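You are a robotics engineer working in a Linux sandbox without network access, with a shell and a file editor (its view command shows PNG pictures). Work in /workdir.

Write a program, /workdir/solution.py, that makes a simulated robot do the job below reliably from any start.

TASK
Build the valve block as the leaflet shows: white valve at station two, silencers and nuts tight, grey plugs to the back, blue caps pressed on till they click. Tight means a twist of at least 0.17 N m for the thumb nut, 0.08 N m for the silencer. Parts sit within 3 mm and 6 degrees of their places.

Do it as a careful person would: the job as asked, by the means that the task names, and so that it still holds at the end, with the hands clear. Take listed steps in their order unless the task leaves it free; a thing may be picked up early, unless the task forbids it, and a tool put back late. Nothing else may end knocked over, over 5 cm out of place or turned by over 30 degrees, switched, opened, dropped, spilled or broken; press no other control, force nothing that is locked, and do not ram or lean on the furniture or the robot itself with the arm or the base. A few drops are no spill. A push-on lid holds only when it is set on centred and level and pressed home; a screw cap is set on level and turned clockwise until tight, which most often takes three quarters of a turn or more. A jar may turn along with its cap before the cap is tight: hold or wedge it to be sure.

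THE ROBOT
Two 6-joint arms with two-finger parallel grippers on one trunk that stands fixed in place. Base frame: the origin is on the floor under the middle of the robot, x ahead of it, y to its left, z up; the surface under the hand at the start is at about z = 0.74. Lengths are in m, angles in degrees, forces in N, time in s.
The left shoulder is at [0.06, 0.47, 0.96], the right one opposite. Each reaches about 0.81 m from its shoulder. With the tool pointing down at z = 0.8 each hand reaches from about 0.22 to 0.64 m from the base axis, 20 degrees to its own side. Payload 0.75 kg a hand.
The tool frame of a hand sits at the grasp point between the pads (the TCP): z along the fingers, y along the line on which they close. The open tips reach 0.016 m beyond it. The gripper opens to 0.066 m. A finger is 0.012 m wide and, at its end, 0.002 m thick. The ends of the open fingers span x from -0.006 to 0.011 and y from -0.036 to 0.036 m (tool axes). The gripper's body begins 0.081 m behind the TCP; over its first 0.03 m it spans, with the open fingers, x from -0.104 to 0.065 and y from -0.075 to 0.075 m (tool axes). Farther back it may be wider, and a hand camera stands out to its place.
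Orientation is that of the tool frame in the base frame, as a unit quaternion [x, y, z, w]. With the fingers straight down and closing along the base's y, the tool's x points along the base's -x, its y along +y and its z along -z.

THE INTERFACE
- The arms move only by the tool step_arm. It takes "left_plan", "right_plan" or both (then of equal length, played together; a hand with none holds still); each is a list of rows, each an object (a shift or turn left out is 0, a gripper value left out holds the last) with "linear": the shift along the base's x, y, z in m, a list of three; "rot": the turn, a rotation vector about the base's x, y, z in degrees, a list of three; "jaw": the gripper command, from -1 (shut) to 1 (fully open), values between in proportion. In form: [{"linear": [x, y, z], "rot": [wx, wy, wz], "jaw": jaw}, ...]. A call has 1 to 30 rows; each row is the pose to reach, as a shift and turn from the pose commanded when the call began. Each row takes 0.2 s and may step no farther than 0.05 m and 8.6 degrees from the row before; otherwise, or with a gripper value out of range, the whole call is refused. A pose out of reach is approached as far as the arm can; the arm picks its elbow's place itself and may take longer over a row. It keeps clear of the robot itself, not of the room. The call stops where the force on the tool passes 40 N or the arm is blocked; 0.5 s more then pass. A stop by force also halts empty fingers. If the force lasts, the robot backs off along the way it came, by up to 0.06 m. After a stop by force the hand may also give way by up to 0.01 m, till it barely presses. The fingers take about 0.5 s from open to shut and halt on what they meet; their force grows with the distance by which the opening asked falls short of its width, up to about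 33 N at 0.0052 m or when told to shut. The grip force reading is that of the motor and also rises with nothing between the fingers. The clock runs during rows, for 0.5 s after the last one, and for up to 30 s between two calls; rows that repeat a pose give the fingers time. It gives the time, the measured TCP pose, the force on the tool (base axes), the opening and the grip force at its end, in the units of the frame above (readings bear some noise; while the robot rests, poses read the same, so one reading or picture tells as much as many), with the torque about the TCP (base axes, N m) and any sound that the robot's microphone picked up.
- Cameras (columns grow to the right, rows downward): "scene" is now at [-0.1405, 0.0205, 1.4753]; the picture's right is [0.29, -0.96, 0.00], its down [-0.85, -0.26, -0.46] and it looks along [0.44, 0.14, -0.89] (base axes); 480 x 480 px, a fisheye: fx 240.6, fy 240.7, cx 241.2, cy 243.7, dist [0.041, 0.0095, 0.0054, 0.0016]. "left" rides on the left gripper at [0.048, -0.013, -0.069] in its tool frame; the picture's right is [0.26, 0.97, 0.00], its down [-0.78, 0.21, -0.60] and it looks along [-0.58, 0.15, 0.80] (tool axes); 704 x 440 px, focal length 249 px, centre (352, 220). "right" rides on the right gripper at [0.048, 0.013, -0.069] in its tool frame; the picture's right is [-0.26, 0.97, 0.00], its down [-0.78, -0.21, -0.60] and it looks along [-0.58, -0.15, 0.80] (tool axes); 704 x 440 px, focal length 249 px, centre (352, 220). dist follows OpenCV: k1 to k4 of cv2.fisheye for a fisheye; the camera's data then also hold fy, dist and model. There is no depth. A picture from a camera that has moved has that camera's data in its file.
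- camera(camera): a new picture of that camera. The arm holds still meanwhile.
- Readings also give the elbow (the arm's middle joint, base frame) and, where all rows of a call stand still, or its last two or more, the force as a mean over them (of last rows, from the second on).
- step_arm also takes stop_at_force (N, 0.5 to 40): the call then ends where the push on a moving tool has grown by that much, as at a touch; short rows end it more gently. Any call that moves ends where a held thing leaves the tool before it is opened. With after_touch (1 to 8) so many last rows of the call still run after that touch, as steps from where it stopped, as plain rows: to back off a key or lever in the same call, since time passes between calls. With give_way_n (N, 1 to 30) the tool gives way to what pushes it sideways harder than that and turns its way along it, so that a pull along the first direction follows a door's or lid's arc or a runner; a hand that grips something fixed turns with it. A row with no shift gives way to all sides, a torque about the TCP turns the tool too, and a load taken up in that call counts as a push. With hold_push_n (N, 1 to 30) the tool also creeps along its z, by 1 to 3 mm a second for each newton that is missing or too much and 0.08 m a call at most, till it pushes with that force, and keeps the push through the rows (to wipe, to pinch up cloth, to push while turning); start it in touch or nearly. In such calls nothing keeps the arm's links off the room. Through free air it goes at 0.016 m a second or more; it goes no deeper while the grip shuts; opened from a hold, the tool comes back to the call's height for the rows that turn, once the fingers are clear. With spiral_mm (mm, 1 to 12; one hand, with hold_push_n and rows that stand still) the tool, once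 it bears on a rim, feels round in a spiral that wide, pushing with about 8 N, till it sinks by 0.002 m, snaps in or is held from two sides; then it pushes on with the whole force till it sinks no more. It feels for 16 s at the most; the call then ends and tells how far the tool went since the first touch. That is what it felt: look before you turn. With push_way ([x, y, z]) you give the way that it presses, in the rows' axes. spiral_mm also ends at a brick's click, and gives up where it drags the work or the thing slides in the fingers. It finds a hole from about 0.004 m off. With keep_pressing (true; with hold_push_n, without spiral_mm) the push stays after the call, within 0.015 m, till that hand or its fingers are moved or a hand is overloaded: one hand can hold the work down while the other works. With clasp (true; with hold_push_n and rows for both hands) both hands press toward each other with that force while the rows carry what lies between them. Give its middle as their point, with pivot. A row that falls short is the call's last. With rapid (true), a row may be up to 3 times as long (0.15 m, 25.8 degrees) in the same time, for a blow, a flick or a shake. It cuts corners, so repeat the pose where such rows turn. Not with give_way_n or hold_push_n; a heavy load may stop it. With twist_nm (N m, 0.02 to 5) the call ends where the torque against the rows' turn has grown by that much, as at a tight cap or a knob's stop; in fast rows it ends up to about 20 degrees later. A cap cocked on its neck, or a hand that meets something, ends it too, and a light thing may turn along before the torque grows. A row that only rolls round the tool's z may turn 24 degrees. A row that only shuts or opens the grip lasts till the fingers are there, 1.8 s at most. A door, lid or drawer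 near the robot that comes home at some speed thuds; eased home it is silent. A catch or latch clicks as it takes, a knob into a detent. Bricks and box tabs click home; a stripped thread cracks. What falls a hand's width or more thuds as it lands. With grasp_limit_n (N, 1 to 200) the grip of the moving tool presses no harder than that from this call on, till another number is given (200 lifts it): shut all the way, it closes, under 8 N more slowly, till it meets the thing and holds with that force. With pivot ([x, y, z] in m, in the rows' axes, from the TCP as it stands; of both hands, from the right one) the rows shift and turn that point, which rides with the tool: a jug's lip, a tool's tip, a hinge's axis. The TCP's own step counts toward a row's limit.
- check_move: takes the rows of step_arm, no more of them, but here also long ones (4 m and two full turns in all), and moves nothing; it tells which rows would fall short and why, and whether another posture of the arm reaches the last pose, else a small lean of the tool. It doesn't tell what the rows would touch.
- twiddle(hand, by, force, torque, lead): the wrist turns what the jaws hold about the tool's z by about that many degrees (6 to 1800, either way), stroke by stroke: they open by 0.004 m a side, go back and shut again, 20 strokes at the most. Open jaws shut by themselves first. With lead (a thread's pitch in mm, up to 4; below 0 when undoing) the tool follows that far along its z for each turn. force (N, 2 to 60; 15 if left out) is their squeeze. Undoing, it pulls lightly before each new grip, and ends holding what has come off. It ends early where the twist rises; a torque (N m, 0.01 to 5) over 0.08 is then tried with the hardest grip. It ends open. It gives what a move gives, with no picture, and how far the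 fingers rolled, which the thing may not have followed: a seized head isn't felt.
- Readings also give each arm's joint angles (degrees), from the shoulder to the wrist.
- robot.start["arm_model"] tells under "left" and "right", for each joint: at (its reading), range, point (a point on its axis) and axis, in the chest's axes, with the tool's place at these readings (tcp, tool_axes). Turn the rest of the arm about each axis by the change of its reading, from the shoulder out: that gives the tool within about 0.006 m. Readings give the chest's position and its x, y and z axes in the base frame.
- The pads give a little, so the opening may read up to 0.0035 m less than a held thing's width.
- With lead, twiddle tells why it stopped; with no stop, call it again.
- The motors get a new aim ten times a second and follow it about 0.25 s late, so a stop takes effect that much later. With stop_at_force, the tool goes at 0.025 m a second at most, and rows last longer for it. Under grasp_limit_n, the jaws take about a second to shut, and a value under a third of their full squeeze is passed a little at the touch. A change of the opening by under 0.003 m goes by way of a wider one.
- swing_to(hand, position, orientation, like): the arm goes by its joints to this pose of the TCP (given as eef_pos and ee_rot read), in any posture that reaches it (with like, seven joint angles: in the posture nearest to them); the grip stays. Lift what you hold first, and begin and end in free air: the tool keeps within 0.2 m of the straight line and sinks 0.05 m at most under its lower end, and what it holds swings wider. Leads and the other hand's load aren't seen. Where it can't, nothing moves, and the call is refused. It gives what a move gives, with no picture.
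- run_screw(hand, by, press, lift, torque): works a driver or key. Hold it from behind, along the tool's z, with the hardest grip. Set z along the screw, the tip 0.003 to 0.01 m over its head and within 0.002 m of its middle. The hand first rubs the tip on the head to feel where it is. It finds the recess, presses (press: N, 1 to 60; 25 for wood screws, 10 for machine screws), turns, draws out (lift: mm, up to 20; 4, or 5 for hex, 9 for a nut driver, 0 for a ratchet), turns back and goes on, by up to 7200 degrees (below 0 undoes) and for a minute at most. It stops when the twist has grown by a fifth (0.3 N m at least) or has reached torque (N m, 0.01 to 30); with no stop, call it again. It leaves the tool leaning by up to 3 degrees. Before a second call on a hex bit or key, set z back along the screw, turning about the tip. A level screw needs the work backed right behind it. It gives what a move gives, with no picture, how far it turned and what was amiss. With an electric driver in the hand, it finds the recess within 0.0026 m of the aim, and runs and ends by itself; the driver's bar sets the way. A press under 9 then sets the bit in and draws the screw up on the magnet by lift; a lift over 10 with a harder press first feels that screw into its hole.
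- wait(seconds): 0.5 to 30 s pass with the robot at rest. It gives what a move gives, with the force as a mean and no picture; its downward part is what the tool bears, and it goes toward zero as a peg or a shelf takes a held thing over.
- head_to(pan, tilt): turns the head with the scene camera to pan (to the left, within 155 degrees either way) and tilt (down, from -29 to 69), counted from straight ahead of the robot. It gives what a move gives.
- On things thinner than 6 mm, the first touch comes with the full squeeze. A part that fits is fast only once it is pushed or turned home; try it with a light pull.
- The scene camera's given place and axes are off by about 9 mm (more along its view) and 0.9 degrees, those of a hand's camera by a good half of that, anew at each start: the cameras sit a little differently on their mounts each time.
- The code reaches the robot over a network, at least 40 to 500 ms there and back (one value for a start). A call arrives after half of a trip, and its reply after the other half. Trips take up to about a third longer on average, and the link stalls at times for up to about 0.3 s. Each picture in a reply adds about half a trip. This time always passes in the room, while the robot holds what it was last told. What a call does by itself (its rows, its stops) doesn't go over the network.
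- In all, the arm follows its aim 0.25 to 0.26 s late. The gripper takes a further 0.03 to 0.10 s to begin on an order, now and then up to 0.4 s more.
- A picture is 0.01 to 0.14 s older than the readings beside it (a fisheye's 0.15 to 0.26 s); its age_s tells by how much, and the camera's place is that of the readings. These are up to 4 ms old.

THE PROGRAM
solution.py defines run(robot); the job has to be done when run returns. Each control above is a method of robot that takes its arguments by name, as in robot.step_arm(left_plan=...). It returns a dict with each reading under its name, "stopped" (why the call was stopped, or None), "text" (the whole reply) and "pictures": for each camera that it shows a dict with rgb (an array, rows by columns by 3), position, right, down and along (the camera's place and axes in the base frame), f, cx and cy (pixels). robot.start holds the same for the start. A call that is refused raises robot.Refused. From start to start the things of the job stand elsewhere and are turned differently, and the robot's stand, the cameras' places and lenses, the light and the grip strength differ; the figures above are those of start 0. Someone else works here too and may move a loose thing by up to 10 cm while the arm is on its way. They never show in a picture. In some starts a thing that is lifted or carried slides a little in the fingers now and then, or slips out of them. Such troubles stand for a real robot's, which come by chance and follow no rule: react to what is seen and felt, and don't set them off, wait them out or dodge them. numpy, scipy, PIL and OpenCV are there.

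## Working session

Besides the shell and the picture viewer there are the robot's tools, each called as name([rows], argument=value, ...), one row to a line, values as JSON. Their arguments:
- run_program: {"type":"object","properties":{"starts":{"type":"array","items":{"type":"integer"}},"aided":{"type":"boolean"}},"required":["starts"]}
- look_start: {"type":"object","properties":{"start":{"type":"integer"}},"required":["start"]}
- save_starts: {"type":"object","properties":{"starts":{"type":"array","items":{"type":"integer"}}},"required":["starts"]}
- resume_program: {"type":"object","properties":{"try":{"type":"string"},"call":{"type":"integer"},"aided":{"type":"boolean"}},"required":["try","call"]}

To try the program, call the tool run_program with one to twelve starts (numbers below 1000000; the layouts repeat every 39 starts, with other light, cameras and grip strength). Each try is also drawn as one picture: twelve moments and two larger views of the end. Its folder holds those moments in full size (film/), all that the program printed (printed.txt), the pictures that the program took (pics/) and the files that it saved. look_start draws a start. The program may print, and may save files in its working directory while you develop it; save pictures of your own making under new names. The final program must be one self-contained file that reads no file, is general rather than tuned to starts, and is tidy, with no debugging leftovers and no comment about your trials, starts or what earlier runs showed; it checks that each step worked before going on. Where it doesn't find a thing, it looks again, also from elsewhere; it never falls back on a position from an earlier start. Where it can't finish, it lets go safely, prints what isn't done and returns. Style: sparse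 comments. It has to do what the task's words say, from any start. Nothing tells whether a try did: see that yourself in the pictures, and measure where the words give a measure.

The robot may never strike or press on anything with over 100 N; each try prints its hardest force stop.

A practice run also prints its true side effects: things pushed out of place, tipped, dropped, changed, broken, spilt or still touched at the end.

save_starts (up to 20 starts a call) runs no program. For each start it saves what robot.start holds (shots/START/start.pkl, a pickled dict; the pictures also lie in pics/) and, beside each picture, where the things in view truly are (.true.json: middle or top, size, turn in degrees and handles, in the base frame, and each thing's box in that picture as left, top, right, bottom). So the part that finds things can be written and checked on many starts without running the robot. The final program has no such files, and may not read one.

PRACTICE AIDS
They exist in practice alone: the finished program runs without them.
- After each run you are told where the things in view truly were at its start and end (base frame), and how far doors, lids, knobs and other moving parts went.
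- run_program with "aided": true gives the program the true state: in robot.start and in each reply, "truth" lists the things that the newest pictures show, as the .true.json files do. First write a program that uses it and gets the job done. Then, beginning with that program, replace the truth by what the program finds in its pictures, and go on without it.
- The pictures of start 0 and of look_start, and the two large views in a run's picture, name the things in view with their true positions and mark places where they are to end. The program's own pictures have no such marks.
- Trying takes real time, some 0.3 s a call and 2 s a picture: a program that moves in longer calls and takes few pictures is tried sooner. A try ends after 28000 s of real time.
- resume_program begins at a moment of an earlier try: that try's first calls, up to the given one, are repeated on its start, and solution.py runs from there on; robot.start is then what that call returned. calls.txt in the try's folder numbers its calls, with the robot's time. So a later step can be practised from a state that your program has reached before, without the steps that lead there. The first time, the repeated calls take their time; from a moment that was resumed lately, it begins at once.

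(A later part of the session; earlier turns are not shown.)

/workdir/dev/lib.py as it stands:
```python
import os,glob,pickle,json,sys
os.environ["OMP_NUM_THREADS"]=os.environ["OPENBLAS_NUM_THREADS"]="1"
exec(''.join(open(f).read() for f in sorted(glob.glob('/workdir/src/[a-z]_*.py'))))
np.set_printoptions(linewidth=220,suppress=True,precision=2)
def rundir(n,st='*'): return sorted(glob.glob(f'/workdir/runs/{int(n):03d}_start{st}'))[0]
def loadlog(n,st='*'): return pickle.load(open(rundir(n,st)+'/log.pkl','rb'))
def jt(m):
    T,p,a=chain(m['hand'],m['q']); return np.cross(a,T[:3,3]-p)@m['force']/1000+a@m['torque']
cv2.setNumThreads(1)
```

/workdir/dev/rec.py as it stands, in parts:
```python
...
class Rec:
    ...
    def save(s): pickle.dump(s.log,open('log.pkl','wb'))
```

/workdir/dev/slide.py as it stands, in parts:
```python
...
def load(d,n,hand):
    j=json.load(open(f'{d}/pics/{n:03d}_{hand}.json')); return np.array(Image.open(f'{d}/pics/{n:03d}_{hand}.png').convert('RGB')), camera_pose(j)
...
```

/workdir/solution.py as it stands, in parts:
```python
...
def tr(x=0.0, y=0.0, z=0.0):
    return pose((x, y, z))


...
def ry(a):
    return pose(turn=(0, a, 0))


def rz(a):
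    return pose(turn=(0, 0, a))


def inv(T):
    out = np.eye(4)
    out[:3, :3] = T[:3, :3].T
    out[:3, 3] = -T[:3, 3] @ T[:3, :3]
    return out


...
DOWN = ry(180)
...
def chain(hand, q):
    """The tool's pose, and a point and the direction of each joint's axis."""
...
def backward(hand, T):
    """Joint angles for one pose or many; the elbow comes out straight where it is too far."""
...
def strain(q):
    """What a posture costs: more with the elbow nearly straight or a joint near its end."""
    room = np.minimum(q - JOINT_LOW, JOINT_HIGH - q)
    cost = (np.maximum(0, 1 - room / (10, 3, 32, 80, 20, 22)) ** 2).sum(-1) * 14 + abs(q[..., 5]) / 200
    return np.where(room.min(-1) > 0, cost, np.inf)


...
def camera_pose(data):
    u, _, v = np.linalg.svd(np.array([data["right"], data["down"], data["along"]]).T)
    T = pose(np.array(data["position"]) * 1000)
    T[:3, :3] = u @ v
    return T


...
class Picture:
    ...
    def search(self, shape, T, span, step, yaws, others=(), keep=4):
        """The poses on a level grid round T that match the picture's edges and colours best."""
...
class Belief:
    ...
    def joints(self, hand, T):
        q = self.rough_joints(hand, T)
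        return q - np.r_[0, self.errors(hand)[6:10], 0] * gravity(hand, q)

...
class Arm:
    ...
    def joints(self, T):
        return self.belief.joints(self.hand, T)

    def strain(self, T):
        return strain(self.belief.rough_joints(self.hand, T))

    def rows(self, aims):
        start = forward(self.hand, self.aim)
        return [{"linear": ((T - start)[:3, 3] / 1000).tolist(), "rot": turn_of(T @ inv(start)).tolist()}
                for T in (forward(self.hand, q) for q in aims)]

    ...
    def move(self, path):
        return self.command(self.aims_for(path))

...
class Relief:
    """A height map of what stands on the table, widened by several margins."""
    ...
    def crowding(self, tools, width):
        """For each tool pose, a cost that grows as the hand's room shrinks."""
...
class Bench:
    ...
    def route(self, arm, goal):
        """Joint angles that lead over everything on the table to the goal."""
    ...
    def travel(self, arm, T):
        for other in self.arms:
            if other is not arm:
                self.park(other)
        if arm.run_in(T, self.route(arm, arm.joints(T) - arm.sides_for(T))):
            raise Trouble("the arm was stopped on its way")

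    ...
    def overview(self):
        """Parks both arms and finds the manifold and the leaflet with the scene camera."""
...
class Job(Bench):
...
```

```bash
cd /workdir; cat > dev/ends.py <<'E'
import sys, glob, os, json
import numpy as np
from PIL import Image, ImageDraw
tiles=[]
for d in sys.argv[2:]:
    ps=sorted([p for p in glob.glob(d+'/pics/*.png') if 'scene' not in p], key=lambda p:int(os.path.basename(p).split('_')[0]))
    p=max(ps[-4:], key=lambda p: abs(json.load(open(p[:-3]+'json'))['right'][1]))
    im=Image.open(p).convert('RGB').crop((100,0,704,270)).resize((470,210),Image.LANCZOS)
    ImageDraw.Draw(im).text((5,195), d[5:]+' '+os.path.basename(p), fill=(255,255,0))
    tiles.append(im)
W,H,n=470,210,3
out=Image.new('RGB',(W*n,H*((len(tiles)+n-1)//n)))
for i,t in enumerate(tiles): out.paste(t,((i%n)*W,(i//n)*H))
out.save(sys.argv[1])
E
python dev/ends.py /tmp/e1.png runs/052_*; cat > dev/seq.py <<'E'
import sys,glob,os,json
d='runs/'+sys.argv[1]; lo,hi=int(sys.argv[2]),int(sys.argv[3])
ps=sorted([p for p in glob.glob(d+'/pics/*.json') if 'scene' not in p], key=lambda p:int(os.path.basename(p).split('_')[0]))
for p in ps:
    n=os.path.basename(p)[:-5].split('_')
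    if lo<=int(n[0])<=hi: print(n[0]+n[1][0]+(':%d,%d,%d'%tuple(round(100*v) for v in json.load(open(p))['position']) if len(sys.argv)<5 else ''), end=' ')
print()
E
python dev/seq.py 052_start200 900 1250; python dev/seq.py 052_start292 0 3000 x
```

```text
906r:26,-3,90 911r:26,-3,84 918r:37,-10,99 920r:33,-6,95 923r:24,-6,94 925r:22,3,95 927r:22,-9,105 932l:35,5,95 934l:32,29,97 936l:49,25,97 938l:56,33,97 940l:54,13,94 945r:35,-10,98 947r:32,-35,98 950r:48,-31,98 952r:57,-38,96 954r:57,-21,93 956r:49,-19,98 958r:41,-15,97 960r:43,-6,97 962r:37,-17,108 965l:22,16,97 967l:23,38,97 969l:40,35,97 971l:55,40,97 973l:52,23,97 977r:22,-22,98 979r:25,-43,98 981r:41,-41,98 983r:56,-47,98 985r:55,-25,96 989l:17,4,95 991l:19,14,97 993l:29,13,95 995l:17,16,105 997l:37,2,96 999l:40,9,96 1001l:47,15,96 1003l:37,11,107 1006l:33,12,96 1008l:32,36,97 1010l:49,32,97 1012l:59,38,95 1014l:54,22,99 1017r:33,-18,98 1019r:32,-41,98 1021r:49,-38,98 1023r:59,-43,96 1025r:58,-25,95 1027r:64,-41,88 1029r:61,-27,94 1031r:55,-13,91 1033r:57,-28,96 1035r:48,-14,96 1037r:39,-9,96 1039r:36,0,96 1041r:35,-11,106 1046l:57,25,90 1051l:56,25,84 1056l:26,3,86 1071r:26,-3,90 1076r:26,-4,84 1080r:51,-5,96 1092r:51,-5,91 1097r:51,-5,97 1104l:35,5,96 1106l:33,29,96 1108l:49,25,97 1110l:56,33,97 1112l:54,13,94 1117r:35,-9,98 1119r:32,-35,98 1121r:48,-31,98 1123r:57,-38,96 1125r:57,-21,93 1127r:49,-18,98 1129r:41,-15,97 1131r:43,-6,98 1133r:37,-17,107 1137l:22,16,97 1139l:23,38,97 1141l:40,35,97 1143l:55,40,97 1145l:52,23,98 1148r:22,-22,98 1150r:25,-43,98 1152r:41,-41,98 1154r:56,-46,98 1156r:54,-24,96 1160l:37,2,96 1162l:40,9,97 1164l:47,15,95 1166l:37,11,107 1168l:33,12,97 1170l:32,35,97 1172l:49,32,97 1174l:59,38,95 1177l:54,21,99 1180r:34,-18,98 1182r:32,-41,98 1184r:49,-38,98 1186r:59,-43,96 1188r:58,-25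,95 1190r:65,-41,89 1192r:61,-27,93 1194r:55,-13,90 1196r:58,-28,97 1198r:48,-14,96 1200r:39,-8,97 1202r:34,1,94 1204r:35,-11,106 1208l:35,5,96 1210l:33,29,97 1212l:49,25,97 1214l:56,33,98 1217l:54,13,94 1222r:35,-9,98 1224r:32,-35,98 1226r:48,-31,98 1228r:57,-38,96 1230r:57,-21,93 1232r:50,-19,97 1234r:41,-15,97 1236r:43,-6,98 1238r:38,-17,107 1241l:22,16,97 1243l:23,38,97 1245l:40,35,97 1247l:55,40,97 1249l:53,23,98 
000l 000r 008l 011l 014l 017l 020l 023l 025l 028l 030l 036r 039r 042r 044r 047r 050r 052r 055r 057r 064l 071l 076l 091r 099r 104r 121l 130l 136l 143l 151l 166l 181l 187l 210l 216r 221r 226r 239r 245r 250r 258r 265r 278r 288r 300r 316r 319r 324r 330r 337r 342r 348l 355l 359l 368l 374l 377l 384l 391l 393l 395l 397l 399l 401l 405l 410l 414l 426l 432l 436l 443l 448l 464l 469l 472l 484l 488l 494l 499l 505r 511r 515r 530l 598l 664l 730l 737l 805l 871l 937l 943l 1011l 1077l 1143l 1149l 1217l 1282l 1348l 1354l 1422l 1488l 1553l 1559l 1627l 1693l 1758l 1764l 1832l 1898l 1963l 1969l 2037l 2042l 2057l 2062l 2066l 2071l 2074l 2083l 2088l 2091l 2098l 2102l 2109l 2116l 2126l 2132l 2138l 2148l 2158l 2164l 2182l 2187r 2193r 2197r 2205r 2212r 2226r 2238r 2248r 2254r 2265r 2271r 2291r 2296l 2302l 2306l 2319l 2324l 2327l 2333l 2337l 2349l 2354l 2359l 2365l 2369l 2382l 2387l 2390l 2396l 2401l 2414l 2419l 2422l 2428l 2432l 2439l 2445l 2448l 2453l 2459l 2467l 2473l 2476l 2481l 2485l 2493l 2499l 2502l 2508l 2512l 2527l 2533l 2535l 2537l 2539l 2541l 2543l 
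```

View /tmp/e1.png

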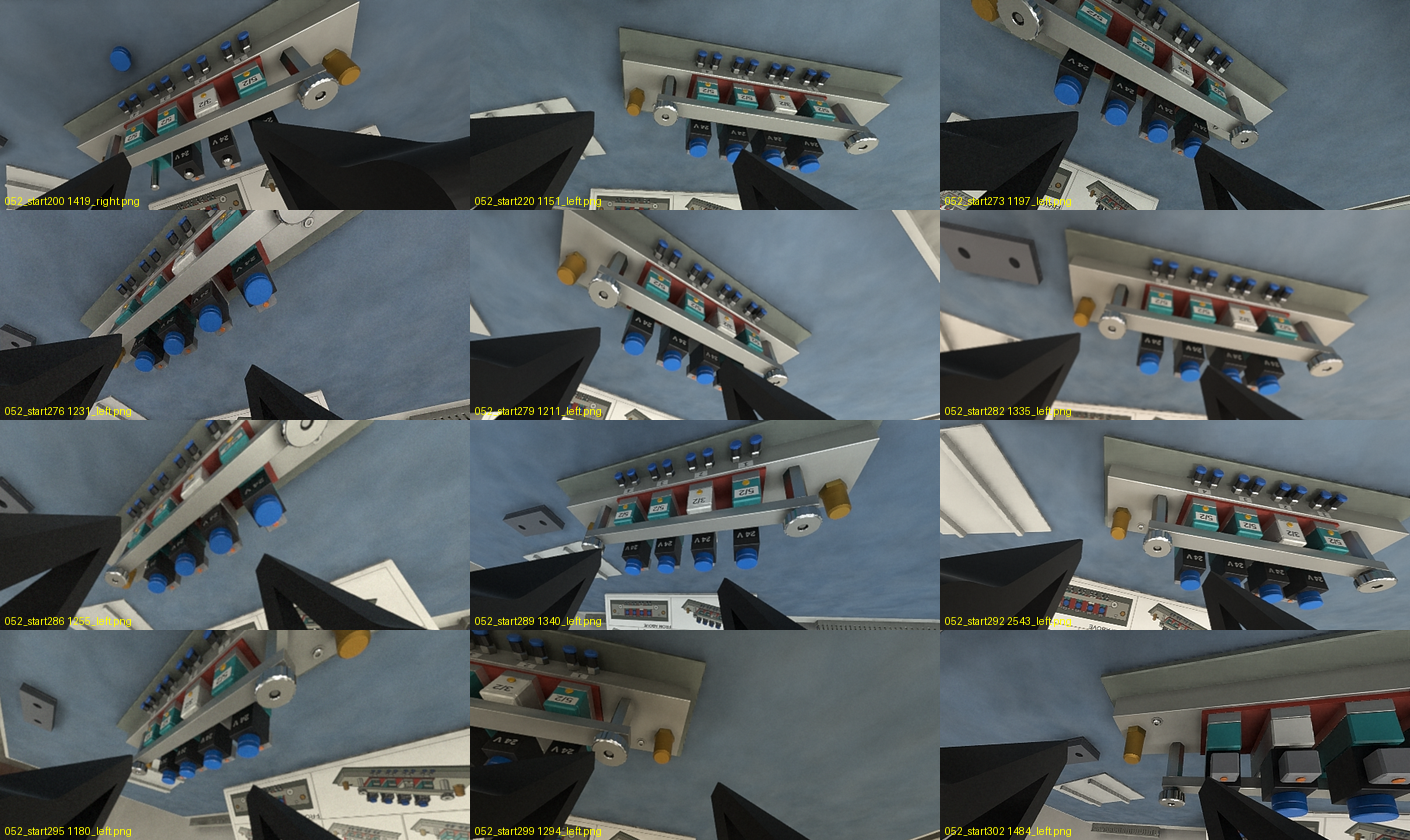

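```bash
cd /workdir; python dev/seq.py 052_start292 499 810; python dev/seq.py 052_start292 1960 2140; python dev/seq.py 052_start200 870 920;python dev/seq.py 052_start299 1270 1400 x; python dev/seq.py 052_start302 1460 1600 x; cat > dev/grid.py <<'E'
import sys, glob, os
from PIL import Image, ImageDraw
tiles=[]
for spec in sys.argv[2:]:
    run,ns=spec.split(':')
    for n in ns.split(','):
        n=int(n)
        ps=sorted([p for p in glob.glob(f'runs/{run}/pics/*.png')], key=lambda p:int(os.path.basename(p).split('_')[0]))
        p=ps[n] if n<0 else [p for p in ps if int(os.path.basename(p).split('_')[0])==n][0]
        im=Image.open(p).convert('RGB').resize((470,294),Image.LANCZOS); ImageDraw.Draw(im).text((5,280), run[4:]+' '+os.path.basename(p), fill=(255,255,0)); tiles.append(im)
W,H,n=470,294,3
out=Image.new('RGB',(W*n,H*((len(tiles)+n-1)//n)))
for i,t in enumerate(tiles): out.paste(t,((i%n)*W,(i//n)*H))
out.save(sys.argv[1])
E
python dev/grid.py /tmp/p.png 052_start292:515,530,598,664,2037,2042 052_start200:906,911,927 052_start299:-2 052_start302:-1,-3
```

```text
499l:36,-1,93 505r:44,-40,90 511r:43,-33,84 515r:28,-21,85 530l:20,-9,88 598l:21,-10,81 664l:21,-10,81 730l:21,-10,81 737l:20,-9,88 805l:21,-10,81 
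1963l:21,-10,81 1969l:20,-9,88 2037l:22,-11,81 2042l:48,34,83 2057l:46,38,89 2062l:50,32,83 2066l:39,11,93 2071l:40,11,92 2074l:39,11,93 2083l:39,11,90 2088l:39,11,96 2091l:19,-2,89 2098l:19,-2,82 2102l:44,13,93 2109l:44,13,91 2116l:44,13,91 2126l:44,13,91 2132l:44,13,91 2138l:44,13,91 
871l:50,-3,92 876l:50,-3,98 880l:37,25,90 886l:37,25,84 890l:26,3,85 906r:26,-3,90 911r:26,-3,84 918r:37,-10,99 920r:33,-6,95 
1274r 1280r 1283r 1285r 1287r 1292l 1294l 
1462l 1468l 1474r 1476r 1478r 1482l 1484l 
```

View /tmp/p.png

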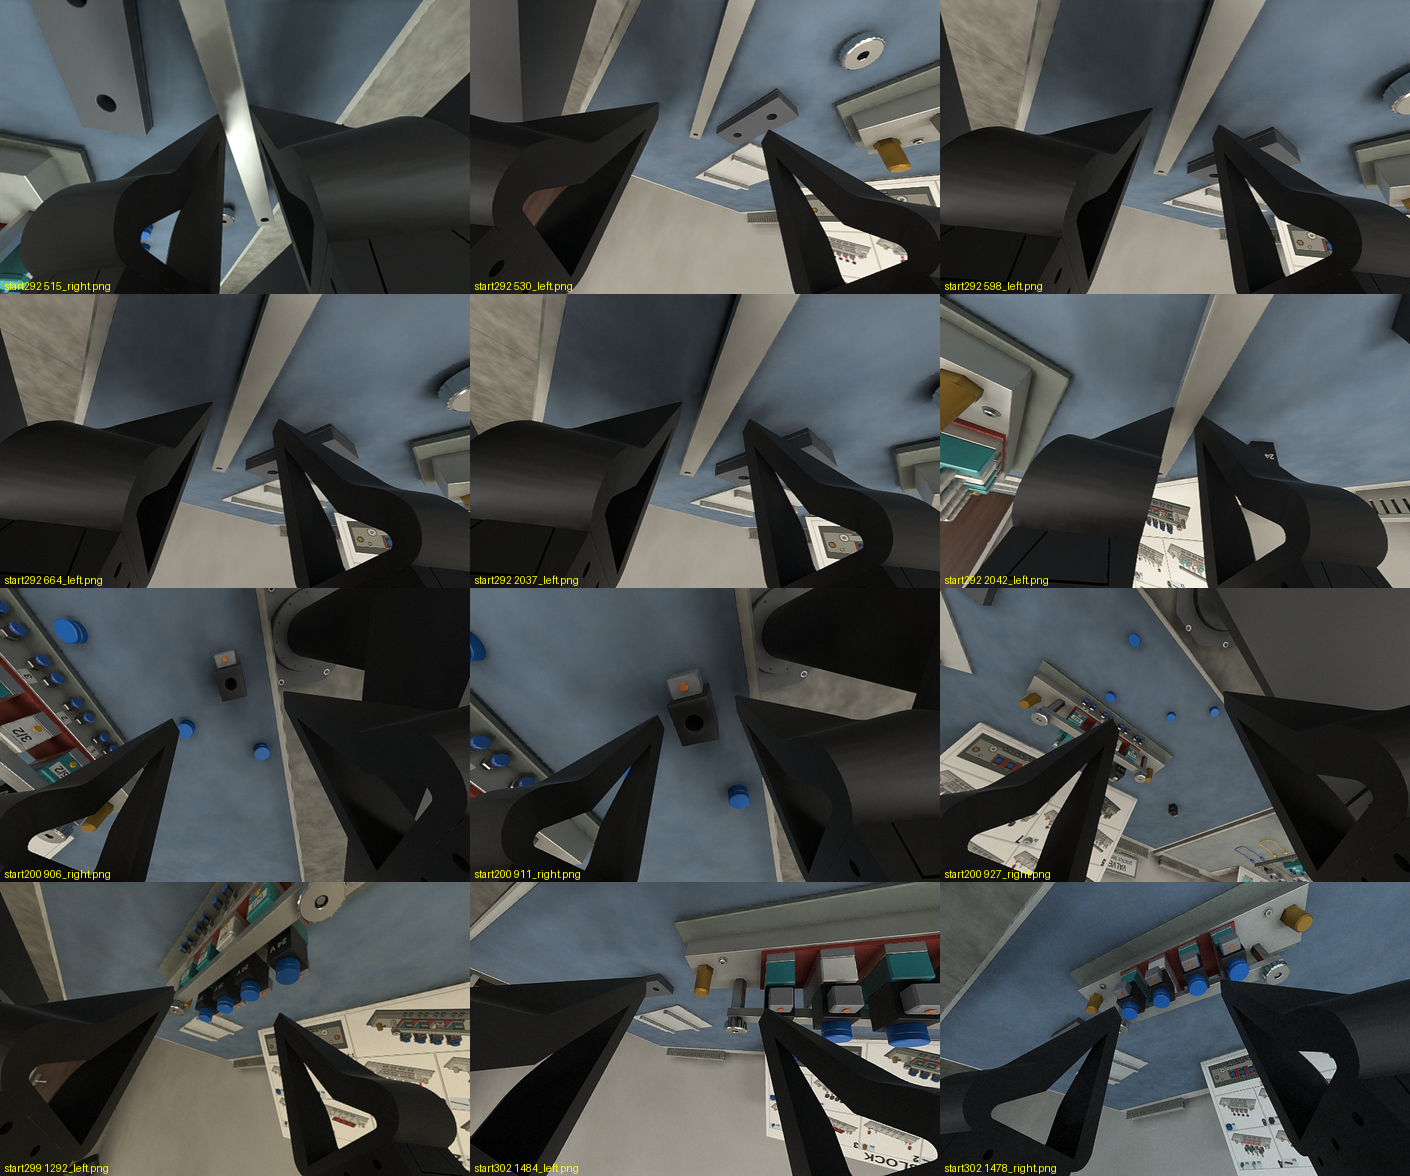

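```bash
cd /workdir; cat src/h_plan.py; sed -n 1,44p src/c_kin.py; grep -n camera runs/052_start292/calls.txt | awk '{split($1,a,":"); if (a[1]>470 && a[1]<720) printf "%s ", a[1]}'; cat runs/052_start292/pics/598_left.json; cat runs/052_start292/pics/2037_left.json
```

```text
# ---------------------------------------------------------------- planning

Grip = collections.namedtuple("Grip", "T width cost")
Move = collections.namedtuple("Move", "thing arm grip place seat")
HANDLING = 14.0
TRUNK = lattice((60, 165), (-890, 890), [885])


@functools.lru_cache(None)
def hand_points(width):
    """Points on the fingers, and sparser ones on the camera and the gripper's body."""
    tips = [(x, side * (width / 2 + y), 16 - d) for side in (-1, 1) for d in range(0, 57, 4)
            for x in np.linspace(-1.7 - 0.364 * d, 8 + 0.21 * d, 4 + d // 8) for y in np.linspace(0.1 * d, 2.4 + 0.433 * d, 2 + d // 20)]
    body = [(x, side * (width / 2 + y), -50) for side in (-1, 1) for x in range(-30, 27, 8) for y in (6, 13, 20, 28)]
    body += list(itertools.product((40, 50, 60), range(-25, 26, 10), [-60]))
    body += list(itertools.product(range(-30, 31, 10), range(-75, 76, 10), [-81]))
    body += list(itertools.product(range(-104, -30, 10), range(-25, 26, 10), [-81]))
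    body += list(itertools.product([-104], (-25, 25), [-125])) + list(itertools.product((-40, 40), (-40, 40), (-150, -200)))
    return np.array(tips), np.array(body, float)


def over_table(T, width, depth=0):
    """The tool's pose, raised if its fingers would be more than depth under the table's top."""
    return tr(z=max(0, TABLE - depth - apply(T, hand_points(round(width))[0])[:, 2].min())) @ T


class Relief:
    """A height map of what stands on the table, widened by several margins."""
    CELL, CORNER, MARGINS = 2.0, np.array([60.0, -900.0]), (2, 4, 6, 10, 14)

    def __init__(self, things, solids=()):
        heights = np.full((900, 520), TABLE, np.float32)
        solids = [TRUNK, *solids, *(apply(thing.T, corners) for thing in things for corners in thing.shape.corners)]
        for P in sorted(solids, key=lambda P: P[:, 2].max()):
            cells = (16 * (P[:, :2] - self.CORNER) / self.CELL).astype(np.int32)
            cv2.fillConvexPoly(heights, cv2.convexHull(cells), P[:, 2].max(), shift=4)
        self.maps = [cv2.dilate(heights, cv2.getStructuringElement(cv2.MORPH_ELLIPSE, (m + 1, m + 1))) for m in self.MARGINS]

    def cells(self, points):
        cells = np.clip((points[..., :2] - self.CORNER) / self.CELL + 0.5, 0, (519, 899)).astype(int)
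        return cells[..., 1], cells[..., 0]

    def over(self, points, level):
        """How far the lowest of the points is over the relief."""
        return (points[..., 2] - self.maps[level][self.cells(points)]).min(-1)

    def room(self, points):
        """How far each point is from the nearest thing, seen from above."""
        return self.CELL * cv2.distanceTransform(np.uint8(self.maps[0] == TABLE), cv2.DIST_L2, 5)[self.cells(points)]

    def crowding(self, tools, width):
        """For each tool pose, a cost that grows as the hand's room shrinks."""
        tips, body = (apply(tools, P) for P in hand_points(round(width)))
        costs = np.full(len(tools), np.inf)
        for level, cost in ((2, 0), (1, 3), (0, 12)):
            left = np.flatnonzero(costs > cost)
            costs[left[(self.over(tips[left], level) > -2.5) & (self.over(body[left], level + 2) > 3 + 4 * level)]] = cost
        return costs


def block_before(kind, manifold):
    """The solids of the parts that are mounted before the last one of that kind."""
    last = max(n for n, step in enumerate(STEPS) if step[0] == kind)
    return [apply(manifold @ seat, corners) for earlier, seat in STEPS[:last] for corners in SHAPES[earlier].corners]


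def viewpoint(arm, relief, target, distance, turn=0, lean=0):
    """A tool pose, as near to the asked one as the arm allows, whose camera shows the target."""
    toward = target - SHOULDER[arm.hand]
    yaw = np.degrees(np.arctan2(toward[1], toward[0]))
    options = lattice(turn * np.array([1, 0.7, 0.4, 0]), range(0, 55, 6), distance + np.array([0, 30, 60, 100, 150]))
    tools = np.array([rz(yaw + a) @ DOWN @ ry(-b) for a, b, _ in options])
    tools[:, :3, 3] = [target - apply(T @ arm.mount, d * unit([0, -0.3, 1])) for T, d in zip(tools, options[:, 2])]
    costs = arm.strain(tools) + relief.crowding(tr(z=-30) @ tools, OPEN) + norm((options - [turn, lean, distance]) / [8, 5, 15], axis=1)
    return tools[costs.argmin()] if costs.min() < np.inf else None


def pinches(frame, yaws, width, cost, pad=PAD):
    return [Grip(frame @ rz(yaw) @ DOWN @ ry(lean) @ tr(*-pad), width, cost) for yaw in yaws for lean in np.arange(-180, 180, 7.5)]


def pinch_yaws(kind):
    return range(0, 360, 180 if KINDS[kind].period else 30)


@functools.lru_cache(None)
def grips_for(kind):
    pad = PAD * [kind not in TWISTS, 1, 1]
    return [grip for frame, width, cost in PINCHES[kind] for grip in pinches(frame, pinch_yaws(kind), width, cost, pad)]


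def rough_grips(kind):
    """Grips that will do for fetching a part, though not for fitting it."""
    if kind == "seal":
        return [grip for x, roll in lattice(range(-45, 46, 15), range(-35, 36, 7))
                for grip in pinches(tr(x) @ rx(roll) @ tr(z=1 - abs(roll) / 2.1), (0, 180), round(56 - roll ** 2 / 160), 20 + abs(x) / 3)]
    shifts = [tr(x) for x in (-40, -20, 20, 40)] if kind == "bar" else [tr(z=4)]
    skews = [rx(-8), rx(8)] + [turn(a) for turn in (rx, rz) for a in (-24, -14, 14, 24) if KINDS[kind].period]
    endwise = [(tr(z=14) @ rx(90), 28, 0)] * (kind == "coil")
    grips = [grip for frame, width, _ in PINCHES[kind] + endwise for change in shifts + skews
             for grip in pinches(frame @ change, pinch_yaws(kind), width + norm(turn_of(change)) // 9, 10 + norm(twist_of(change)) / 2)]
    return grips + (pinches(tr(0, STEM_Y, 50), range(0, 360, 20), 9, 0) if "valve" in kind else [])


def grip_costs(arms, grips, T, relief=None, play=0, lean=58):
    """For each arm and grip, the cost of holding a part at T and of opening the jaws by play there."""
    tools, widths, costs = (np.array(column) for column in zip(*grips))
    tools = T @ tools
    leans, rolls = np.degrees(np.arccos(np.clip(-tools[:, 2, 2], -1, 1))), abs(tools[:, 2, 1])
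    costs = costs + (leans / 10) ** 2 + 100 * np.maximum(0, rolls - 0.15)
    table = np.full((len(arms), len(grips)), np.inf)
    for width in np.unique(widths):
        k = np.flatnonzero((widths == width) & (leans < lean) & (rolls < 0.65))
        table[:, k] = [np.maximum(arm.strain(tools[k]), arm.strain(tr(z=40) @ tools[k])) for arm in arms]
        k = k[np.isfinite(table[:, k]).any(0)]
        table[:, k] += costs[k] + (relief.crowding(tools[k], min(OPEN, width + play)) if relief else 0)
    return table


def seat_costs(arms, kind, manifold, seat, relief=None):
    """The poses in which a part fills its seat, and the costs of the grips in each."""
    seats = [seat @ rz(a) for a in range(0, 360, KINDS[kind].period or 30)]
    return seats, np.array([grip_costs(arms, grips_for(kind), tr(z=3) @ manifold @ T, relief, 6, 1 if kind in TWISTS else 40) for T in seats])


# ---------------------------------------------------------------- kinematics

SHOULDER = {"left": np.array([60.0, 470.0, 960.0]), "right": np.array([60.0, -470.0, 960.0])}
UPPER_ARM, FOREARM, HAND, CRANK = 305.9, 300.0, 199.8, 11.27
JOINT_LOW = np.array([-170, -100, 28, -170, 8, -172])
JOINT_HIGH = np.array([170, 68, 170, 170, 123, 172])


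def chain(hand, q):
    """The tool's pose, and a point and the direction of each joint's axis."""
    T, points, axes = pose(SHOULDER[hand]), [], []
    for angle, k, length in zip(q + np.array([0, CRANK, -CRANK, 0, 0, 0]), (2, 1, 1, 2, 1, 2),
                                (0, UPPER_ARM, FOREARM, 0, HAND, 0)):
        points.append(T[:3, 3])
        axes.append(T[:3, k])
        T = T @ (rz(angle) if k == 2 else ry(angle)) @ tr(z=length)
    return T, np.array(points), np.array(axes)


def forward(hand, q):
    return chain(hand, q)[0]


def backward(hand, T):
    """Joint angles for one pose or many; the elbow comes out straight where it is too far."""
    w = T[..., :3, 3] - HAND * T[..., :3, 2] - SHOULDER[hand]
    d = np.clip(norm(w, axis=-1), 50, UPPER_ARM + FOREARM - 1e-6)
    waist = np.arctan2(w[..., 1], w[..., 0])
    bend = np.arccos((d * d - UPPER_ARM ** 2 - FOREARM ** 2) / (2 * UPPER_ARM * FOREARM))
    lift = np.arccos(unit(w)[..., 2]) - np.arccos((d * d + UPPER_ARM ** 2 - FOREARM ** 2) / (2 * d * UPPER_ARM))
    x, y, z = np.moveaxis(T[..., :3, :3], (-2, -1), (0, 1))
    x, y = np.cos(waist) * x + np.sin(waist) * y, np.cos(waist) * y - np.sin(waist) * x
    x, z = np.cos(lift + bend) * x - np.sin(lift + bend) * z, np.sin(lift + bend) * x + np.cos(lift + bend) * z
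    wrist = np.arctan2(y[2], x[2]), np.arccos(np.clip(z[2], -1, 1)), np.arctan2(z[1], -z[0])
    return np.degrees(np.stack([waist, lift, bend, *wrist], -1)) - [0, CRANK, -CRANK, 0, 0, 0]


def strain(q):
    """What a posture costs: more with the elbow nearly straight or a joint near its end."""
    room = np.minimum(q - JOINT_LOW, JOINT_HIGH - q)
    cost = (np.maximum(0, 1 - room / (10, 3, 32, 80, 20, 22)) ** 2).sum(-1) * 14 + abs(q[..., 5]) / 200
    return np.where(room.min(-1) > 0, cost, np.inf)
481 548 613 678 684 {"position": [0.2125, -0.1025, 0.814], "right": [0.7252, 0.6857, -0.0609], "down": [0.3811, -0.3264, 0.865], "along": [0.5733, -0.6506, -0.4981], "f": 249.0, "cx": 352.0, "cy": 220.0, "age_s": 0.039}{"position": [0.2174, -0.1061, 0.8056], "right": [0.72, 0.6911, -0.0629], "down": [0.392, -0.3303, 0.8586], "along": [0.5726, -0.6429, -0.5088], "f": 249.0, "cx": 352.0, "cy": 220.0, "age_s": 0.047}
```

```bash
cd /workdir; cat src/[a-j]_*.py > solution.py; cat >> solution.py <<'E'

def run(robot):
    np.set_printoptions(linewidth=200, suppress=True, precision=1)
    job = Job(robot); job.overview(); arm = job.arms[0]
    c = camera_pose({"position": [0.2125, -0.1025, 0.814], "right": [0.7252, 0.6857, -0.0609], "down": [0.3811, -0.3264, 0.865], "along": [0.5733, -0.6506, -0.4981]})
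    T = c @ inv(arm.given_mount)
    print(T[:3, 3], backward("left", T), chain("left", backward("left", T))[1][2:5], strain(backward("left", T)))
    arm.move(job.route(arm, arm.joints(tr(30, 0, 70) @ T)))
    for dx, dz in ((0, 0), (0, -12), (10, -12), (20, -12), (40, -12), (-10, -12), (-20, -12)):
        r = robot.check_move(left_plan=arm.rows([backward("left", tr(dx, 0, dz) @ T)]))
        print(dx, dz, r["text"][:300])
E
```

```text
(no output)
```

run_program(starts=[292], aided=true)

```text
start 292: the program ran to its end; ended at 20 s after 12 calls; force stops 0; side effects: none; picture: runs/053_start292/film.png
truly, at the start (base frame, m): valve manifold middle [0.435, 0.07, 0.785], turned -90.0 degrees; seal plate middle [0.497, -0.264, 0.757], turned -74.0 degrees; clamp bar middle [0.429, -0.283, 0.76], turned -74.0 degrees; solenoid valve middle [0.413, 0.287, 0.772], turned -132.0 degrees; valve coil middle [0.531, 0.068, 0.754], turned -89.0 degrees; solenoid valve middle [0.556, 0.246, 0.772], turned -65.0 degrees; valve coil middle [0.336, 0.308, 0.754], turned -66.0 degrees; solenoid valve middle [0.284, 0.249, 0.772], turned 176.0 degrees; valve coil middle [0.649, 0.279, 0.754], turned -135.0 degrees; solenoid valve middle [0.427, 0.356, 0.772], turned -106.0 degrees; valve coil middle [0.569, 0.396, 0.754], turned -12.0 degrees; coil cap middle [0.33, 0.143, 0.746], turned -120.0 degrees; coil cap middle [0.338, 0.087, 0.746], turned -78.0 degrees; coil cap middle [0.333, 0.027, 0.746], turned 37.0 degrees; coil cap middle [0.27, 0.094, 0.746], turned -54.0 degrees; thumb nut middle [0.246, -0.032, 0.747], turned -81.0 degrees
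truly, at the end (base frame, m): valve manifold middle [0.435, 0.07, 0.785], turned -90.0 degrees; seal plate middle [0.497, -0.264, 0.757], turned -74.0 degrees; clamp bar middle [0.429, -0.283, 0.76], turned -74.0 degrees; solenoid valve middle [0.413, 0.287, 0.772], turned -132.0 degrees; valve coil middle [0.531, 0.068, 0.754], turned -89.0 degrees; solenoid valve middle [0.556, 0.246, 0.772], turned -65.0 degrees; valve coil middle [0.336, 0.308, 0.754], turned -66.0 degrees; solenoid valve middle [0.284, 0.249, 0.772], turned 176.0 degrees; valve coil middle [0.649, 0.279, 0.754], turned -135.0 degrees; solenoid valve middle [0.427, 0.356, 0.772], turned -106.0 degrees; valve coil middle [0.569, 0.396, 0.754], turned -12.0 degrees; coil cap middle [0.33, 0.143, 0.746], turned -120.0 degrees; coil cap middle [0.338, 0.087, 0.746], turned -78.0 degrees; coil cap middle [0.333, 0.027, 0.746], turned 37.0 degrees; coil cap middle [0.27, 0.094, 0.746], turned -54.0 degrees; silencer middle [0.321, -0.096, 0.748], turned -172.0 degrees
[ 260.8 -157.4  770.1] [-74.6  63.8  42.8  10.1  51.5 -18.6] [[ 138.3  185.  1038.8]
 [ 214.5  -92.2  953.1]
 [ 214.5  -92.2  953.1]] 4.138308280674718
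0 0 every row is in reach
0 -12 left hand would fall short: row 1 (row 1: the arm would meet the robot's body; short by 0.013 m and 0.0 degrees; no clear posture reaches the last pose from here; it does with the tool turned by [-28.0, 7.0, -9.0] degrees about the base axes)
10 -12 every row is in reach
20 -12 every row is in reach
40 -12 every row is in reach
-10 -12 left hand would fall short: row 1 (row 1: the arm would meet the robot's body; short by 0.017 m and 0.0 degrees; no clear posture reaches the last pose from here)
-20 -12 left hand would fall short: row 1 (row 1: the arm would meet the robot's body; short by 0.029 m and 0.0 degrees; no clear posture reaches the last pose from here)
```

```bash
cd /workdir; cat src/[a-j]_*.py > solution.py; cat >> solution.py <<'E'

def run(robot):
    import pickle
    job = Job(robot); job.overview(); rng = np.random.RandomState(1); out = []
    for arm in job.arms:
        side = 1 if arm.hand == "left" else -1
        job.travel(arm, tr(400, 200 * side, 1000) @ rz(-40 * side) @ DOWN)
        n = 0
        while n < (220 if side > 0 else 80):
            T = tr(300, side * rng.uniform(-220, 480), rng.uniform(752, 785)) @ rz(rng.uniform(-180, 180)) @ DOWN @ ry(rng.uniform(-45, 45))
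            xs = [x for x in np.arange(400, 195, -7) if strain(backward(arm.hand, tr(x - 300) @ T)) < np.inf]
            if len(xs) < 8 or min(xs) > 260: continue
            n += 1
            try: text = robot.check_move(**{arm.hand + "_plan": arm.rows([backward(arm.hand, tr(x - 300) @ T) for x in xs])})["text"]
            except robot.Refused as e: text = "REFUSED " + str(e)
            out.append((arm.hand, T, xs, text))
    pickle.dump(out, open("clear.pkl", "wb"))
E
```

```text
(no output)
```

run_program(starts=[292], aided=true)

```text
start 292: the program ran to its end; ended at 118 s after 306 calls; force stops 0; side effects: none; picture: runs/054_start292/film.png
truly, at the start (base frame, m): valve manifold middle [0.435, 0.07, 0.785], turned -90.0 degrees; seal plate middle [0.497, -0.264, 0.757], turned -74.0 degrees; clamp bar middle [0.429, -0.283, 0.76], turned -74.0 degrees; solenoid valve middle [0.413, 0.287, 0.772], turned -132.0 degrees; valve coil middle [0.531, 0.068, 0.754], turned -89.0 degrees; solenoid valve middle [0.556, 0.246, 0.772], turned -65.0 degrees; valve coil middle [0.336, 0.308, 0.754], turned -66.0 degrees; solenoid valve middle [0.284, 0.249, 0.772], turned 176.0 degrees; valve coil middle [0.649, 0.279, 0.754], turned -135.0 degrees; solenoid valve middle [0.427, 0.356, 0.772], turned -106.0 degrees; valve coil middle [0.569, 0.396, 0.754], turned -12.0 degrees; coil cap middle [0.33, 0.143, 0.746], turned -120.0 degrees; coil cap middle [0.338, 0.087, 0.746], turned -78.0 degrees; coil cap middle [0.333, 0.027, 0.746], turned 37.0 degrees; coil cap middle [0.27, 0.094, 0.746], turned -54.0 degrees; thumb nut middle [0.246, -0.032, 0.747], turned -81.0 degrees
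truly, at the end (base frame, m): valve manifold middle [0.435, 0.07, 0.785], turned -90.0 degrees; seal plate middle [0.497, -0.264, 0.757], turned -74.0 degrees; clamp bar middle [0.429, -0.283, 0.76], turned -74.0 degrees; solenoid valve middle [0.413, 0.287, 0.772], turned -132.0 degrees; valve coil middle [0.531, 0.068, 0.754], turned -89.0 degrees; solenoid valve middle [0.556, 0.246, 0.772], turned -65.0 degrees; valve coil middle [0.336, 0.308, 0.754], turned -66.0 degrees; solenoid valve middle [0.284, 0.249, 0.772], turned 176.0 degrees; valve coil middle [0.649, 0.279, 0.754], turned -135.0 degrees; solenoid valve middle [0.427, 0.356, 0.772], turned -106.0 degrees; valve coil middle [0.569, 0.396, 0.754], turned -12.0 degrees; coil cap middle [0.33, 0.143, 0.746], turned -120.0 degrees; coil cap middle [0.338, 0.087, 0.746], turned -78.0 degrees; coil cap middle [0.333, 0.027, 0.746], turned 37.0 degrees; coil cap middle [0.27, 0.094, 0.746], turned -54.0 degrees; thumb nut middle [0.246, -0.032, 0.747], turned -81.0 degrees
```

```bash
cd /workdir; cp final_v2.py solution.py; cd dev; cat > clear.py <<'E'
from lib import *
import re
D=pickle.load(open('/workdir/runs/054_start292/clear.pkl','rb'))
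S=[]
for hand,T,xs,text in D:
    m=re.search(r"row (\d+): the arm would meet the robot's body; short by ([\d.]+)",text)
    if m: k=int(m[1])-1; lim=xs[k]+min(7,1000*float(m[2])); S.append((hand,T,xs,lim,k))
    elif 'every row' in text: S.append((hand,T,xs,None,None))
    elif __name__=='__main__': print(text[:160])
if __name__=='__main__':
  print(len(S), sum(s[3] is None for s in S))
  R=Relief([]); rows=[]
  for hand,T,xs,lim,k in S:
    if lim is None: continue
    X=np.arange(420,150,-1); c=R.crowding(np.array([tr(x-300)@T for x in X]),66)
    mod=X[np.argmax(np.isinf(c))]; mod0=X[np.argmax(c>0)]
    TT=tr(lim-300)@T; q=backward(hand,TT); P=chain(hand,q)[1]
    rows.append(np.r_[lim-mod,lim-mod0,k,TT[:3,3],TT[:3,0]*100,TT[:3,2]*100,P[3],q[3:]])
  rows=np.array(rows); rows=rows[np.argsort(-rows[:,0])]
  print(np.percentile(rows[:,0],[5,25,50,75,90,95,100])); print(rows[:24].round().astype(int))
E
python clear.py
```

```text
left hand would fall short: row 1, 2, 3, 4, 5, 6, 7, 8, 9, 10, 11, 12, 13, 14, 15, 16, 17, 18, 19, 20, 21, 22 (row 1: joint 6 at its end (1 is at the shoulder);
left hand would fall short: row 1, 2, 3, 4, 5, 6, 7, 8, 9, 10, 11, 12, 13, 14, 15, 16, 17, 18, 19, 20, 21, 22, 23, 24 (row 1: joint 6 at its end (1 is at the sh
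left hand would fall short: row 1, 2, 3, 4, 5, 6, 7, 8, 9, 10, 11, 12, 13, 14, 15, 16, 17 (row 1: joint 4 at its end (1 is at the shoulder); short by 0.015 m an
left hand would fall short: row 1, 2, 3, 4, 5, 6, 7, 8, 9, 10, 11, 12, 13, 14 (row 1: joint 6 at its end (1 is at the shoulder); short by 0.022 m and 11.0 degre
left hand would fall short: row 1, 2, 3, 4, 5, 6, 7, 8, 9, 10, 11, 12, 13, 14, 15, 16, 17, 18 (row 1: the arm can't take that pose from this posture; short by 0
left hand would fall short: row 1, 2, 3, 4, 5, 6, 7, 8, 9, 10, 11, 12, 13, 14, 15, 16, 17, 18, 19, 20, 21, 22, 23, 24, 25, 26, 27, 28, 29, 30 (row 1: joint 6 at
left hand would fall short: row 17, 18, 19, 20, 21 (row 17: joint 6 at its end (1 is at the shoulder); short by 0.037 m and 1.0 degrees; no clear posture reache
left hand would fall short: row 1, 2, 3, 4, 5, 6, 7, 8, 9, 10, 11, 12, 13, 14, 15, 16, 17, 18, 19, 20, 21 (row 1: the arm can't take that pose from this posture
left hand would fall short: row 4, 5, 6, 7, 8, 9, 10, 11, 12, 13, 14, 15, 16, 17, 18 (row 4: joint 6 at its end (1 is at the shoulder); short by 0.047 m and 1.0
left hand would fall short: row 1, 2, 3, 4, 5, 6, 7, 8, 9, 10, 11, 12, 13, 14, 15, 16, 17, 18, 19, 20, 21, 22, 23, 24, 25, 26 (row 1: joint 6 at its end (1 is a
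left hand would fall short: row 1, 2, 3, 4, 5, 6, 7, 8, 9, 10, 11, 12, 13, 14, 15, 16, 17, 18, 19, 20, 21, 22, 23, 24 (row 1: joint 6 at its end (1 is at the sh
left hand would fall short: row 1, 2, 3, 4, 5, 6, 7, 8, 9, 10, 11, 12, 13, 14 (row 1: joint 6 at its end (1 is at the shoulder); short by 0.056 m and 26.0 degre
right hand would fall short: row 1, 2, 3, 4, 5, 6, 7, 8, 9, 10, 11, 12, 13, 14, 15, 16, 17, 18, 19, 20, 21, 22, 23, 24, 25, 26, 27 (row 1: joint 6 at its end (1
right hand would fall short: row 1, 2, 3, 4, 5, 6, 7, 8, 9, 10, 11, 12, 13, 14, 15, 16 (row 1: joint 6 at its end (1 is at the shoulder); short by 0.031 m and 1
right hand would fall short: row 12, 13, 14 (row 12: joint 6 at its end (1 is at the shoulder); short by 0.073 m and 0.0 degrees; no clear posture reaches the l
right hand would fall short: row 1, 2, 3, 4, 5, 6, 7, 8, 9, 10, 11, 12, 13, 14, 15, 16, 17, 18, 19, 20, 21, 22, 23, 24, 25, 26, 27, 28, 29, 30 (row 1: joint 6 a
right hand would fall short: row 7, 8, 9, 10, 11, 12 (row 7: joint 6 at its end (1 is at the shoulder); short by 0.055 m and 0.0 degrees; no clear posture reach
right hand would fall short: row 1, 2, 3, 4, 5, 6, 7, 8, 9, 10, 11, 12, 13, 14 (row 1: joint 6 at its end (1 is at the shoulder); short by 0.026 m and 13.0 degr
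282 28
[-73.15 -11.75  -2.     3.75   6.     8.    17.  ]
[[  17  -19   19  274  -46  785  -86  -10  -49   49    6  -87  176  -58  959  -44   41  101]
 [  16    8   19  272  181  783  -88  -10  -46   46    5  -89  180  171  960   51   35 -118]
 [  12    8   27  215  428  782  -59   46   67  -53   41  -75  320  347  932    9   63    5]
 [  11    3   11  330  101  756   91   16   39   38    7  -92  253   87  940   35   40   80]
 [  11    7   28  211  375  777  -69  -38   62  -54  -30  -79  320  434  934  -27   54  -14]
 [  11    7    7  214 -107  780  -60  -45   67  -53  -40  -75  320  -27  929  -46   66  -79]
 [  11    6   28  208  393  782   64   38  -66  -57  -34  -75  322  461  931  -25   58  168]
 [  10    3   28  210   21  783  -72  -41   56  -49  -28  -83  307   77  948  -41   58  -62]
 [  10    2   11  330   61  775   91    2   42   42    1  -91  246   60  956   35   42   88]
 [   9    1   26  208  -11  780  -76   37   54  -49   24  -84  306  -58  948   39   60   62]
 [   9    5   29  204  251  775  -76   25   61  -58   19  -80  319  213  934  -17   68  -15]
 [   8    4   25  211 -156  764  -60  -46   66  -52  -40  -75  316  -76  914   13   85   14]
 [   8    0    3  253 -108  759  -90   41  -15   14   -6  -99  226  -96  956    7   71  -51]
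 [   8    3   28  208  402  758  -70  -41   59  -50  -30  -81  309  462  920  -25   48  -10]
 [   8    4   28  211 -209  783  -60  -42   68  -56  -39  -73  323 -131  929   12   83   11]
 [   8    0   10  336  -83  771   84  -16   52   51  -10  -86  234  -64  942   34   55  102]
 [   7   -1   10  334  391  766   75   32   58   54   23  -81  227  345  928  106   32   17]
 [   7   -1    9  341  255  782   73    0   68   68    0  -73  205  255  929  104   36   25]
 [   7   -1   12  216   79  760  -54   56   63  -43   45  -78  303  -12  916  -11   96  -14]
 [   7   -1   24  211  -12  753  -71  -48   51  -43  -28  -86  297   45  924  -40   54  -69]
 [   7   -1   13  316  -19  756   95   12   28   28    3  -96  261  -25  948   19   57   95]
 [   7   -1   27  215   44  784  -69  -53   49  -39  -30  -87  293  104  958  -40   50  -67]
 [   7   -1   11  327   19  756   82  -34   46   43  -18  -89  242   55  934  -30   68  -74]
 [   6   -2   21  260  408  766    7   77   64    6   64  -77  249  281  920   39   52   16]]
```

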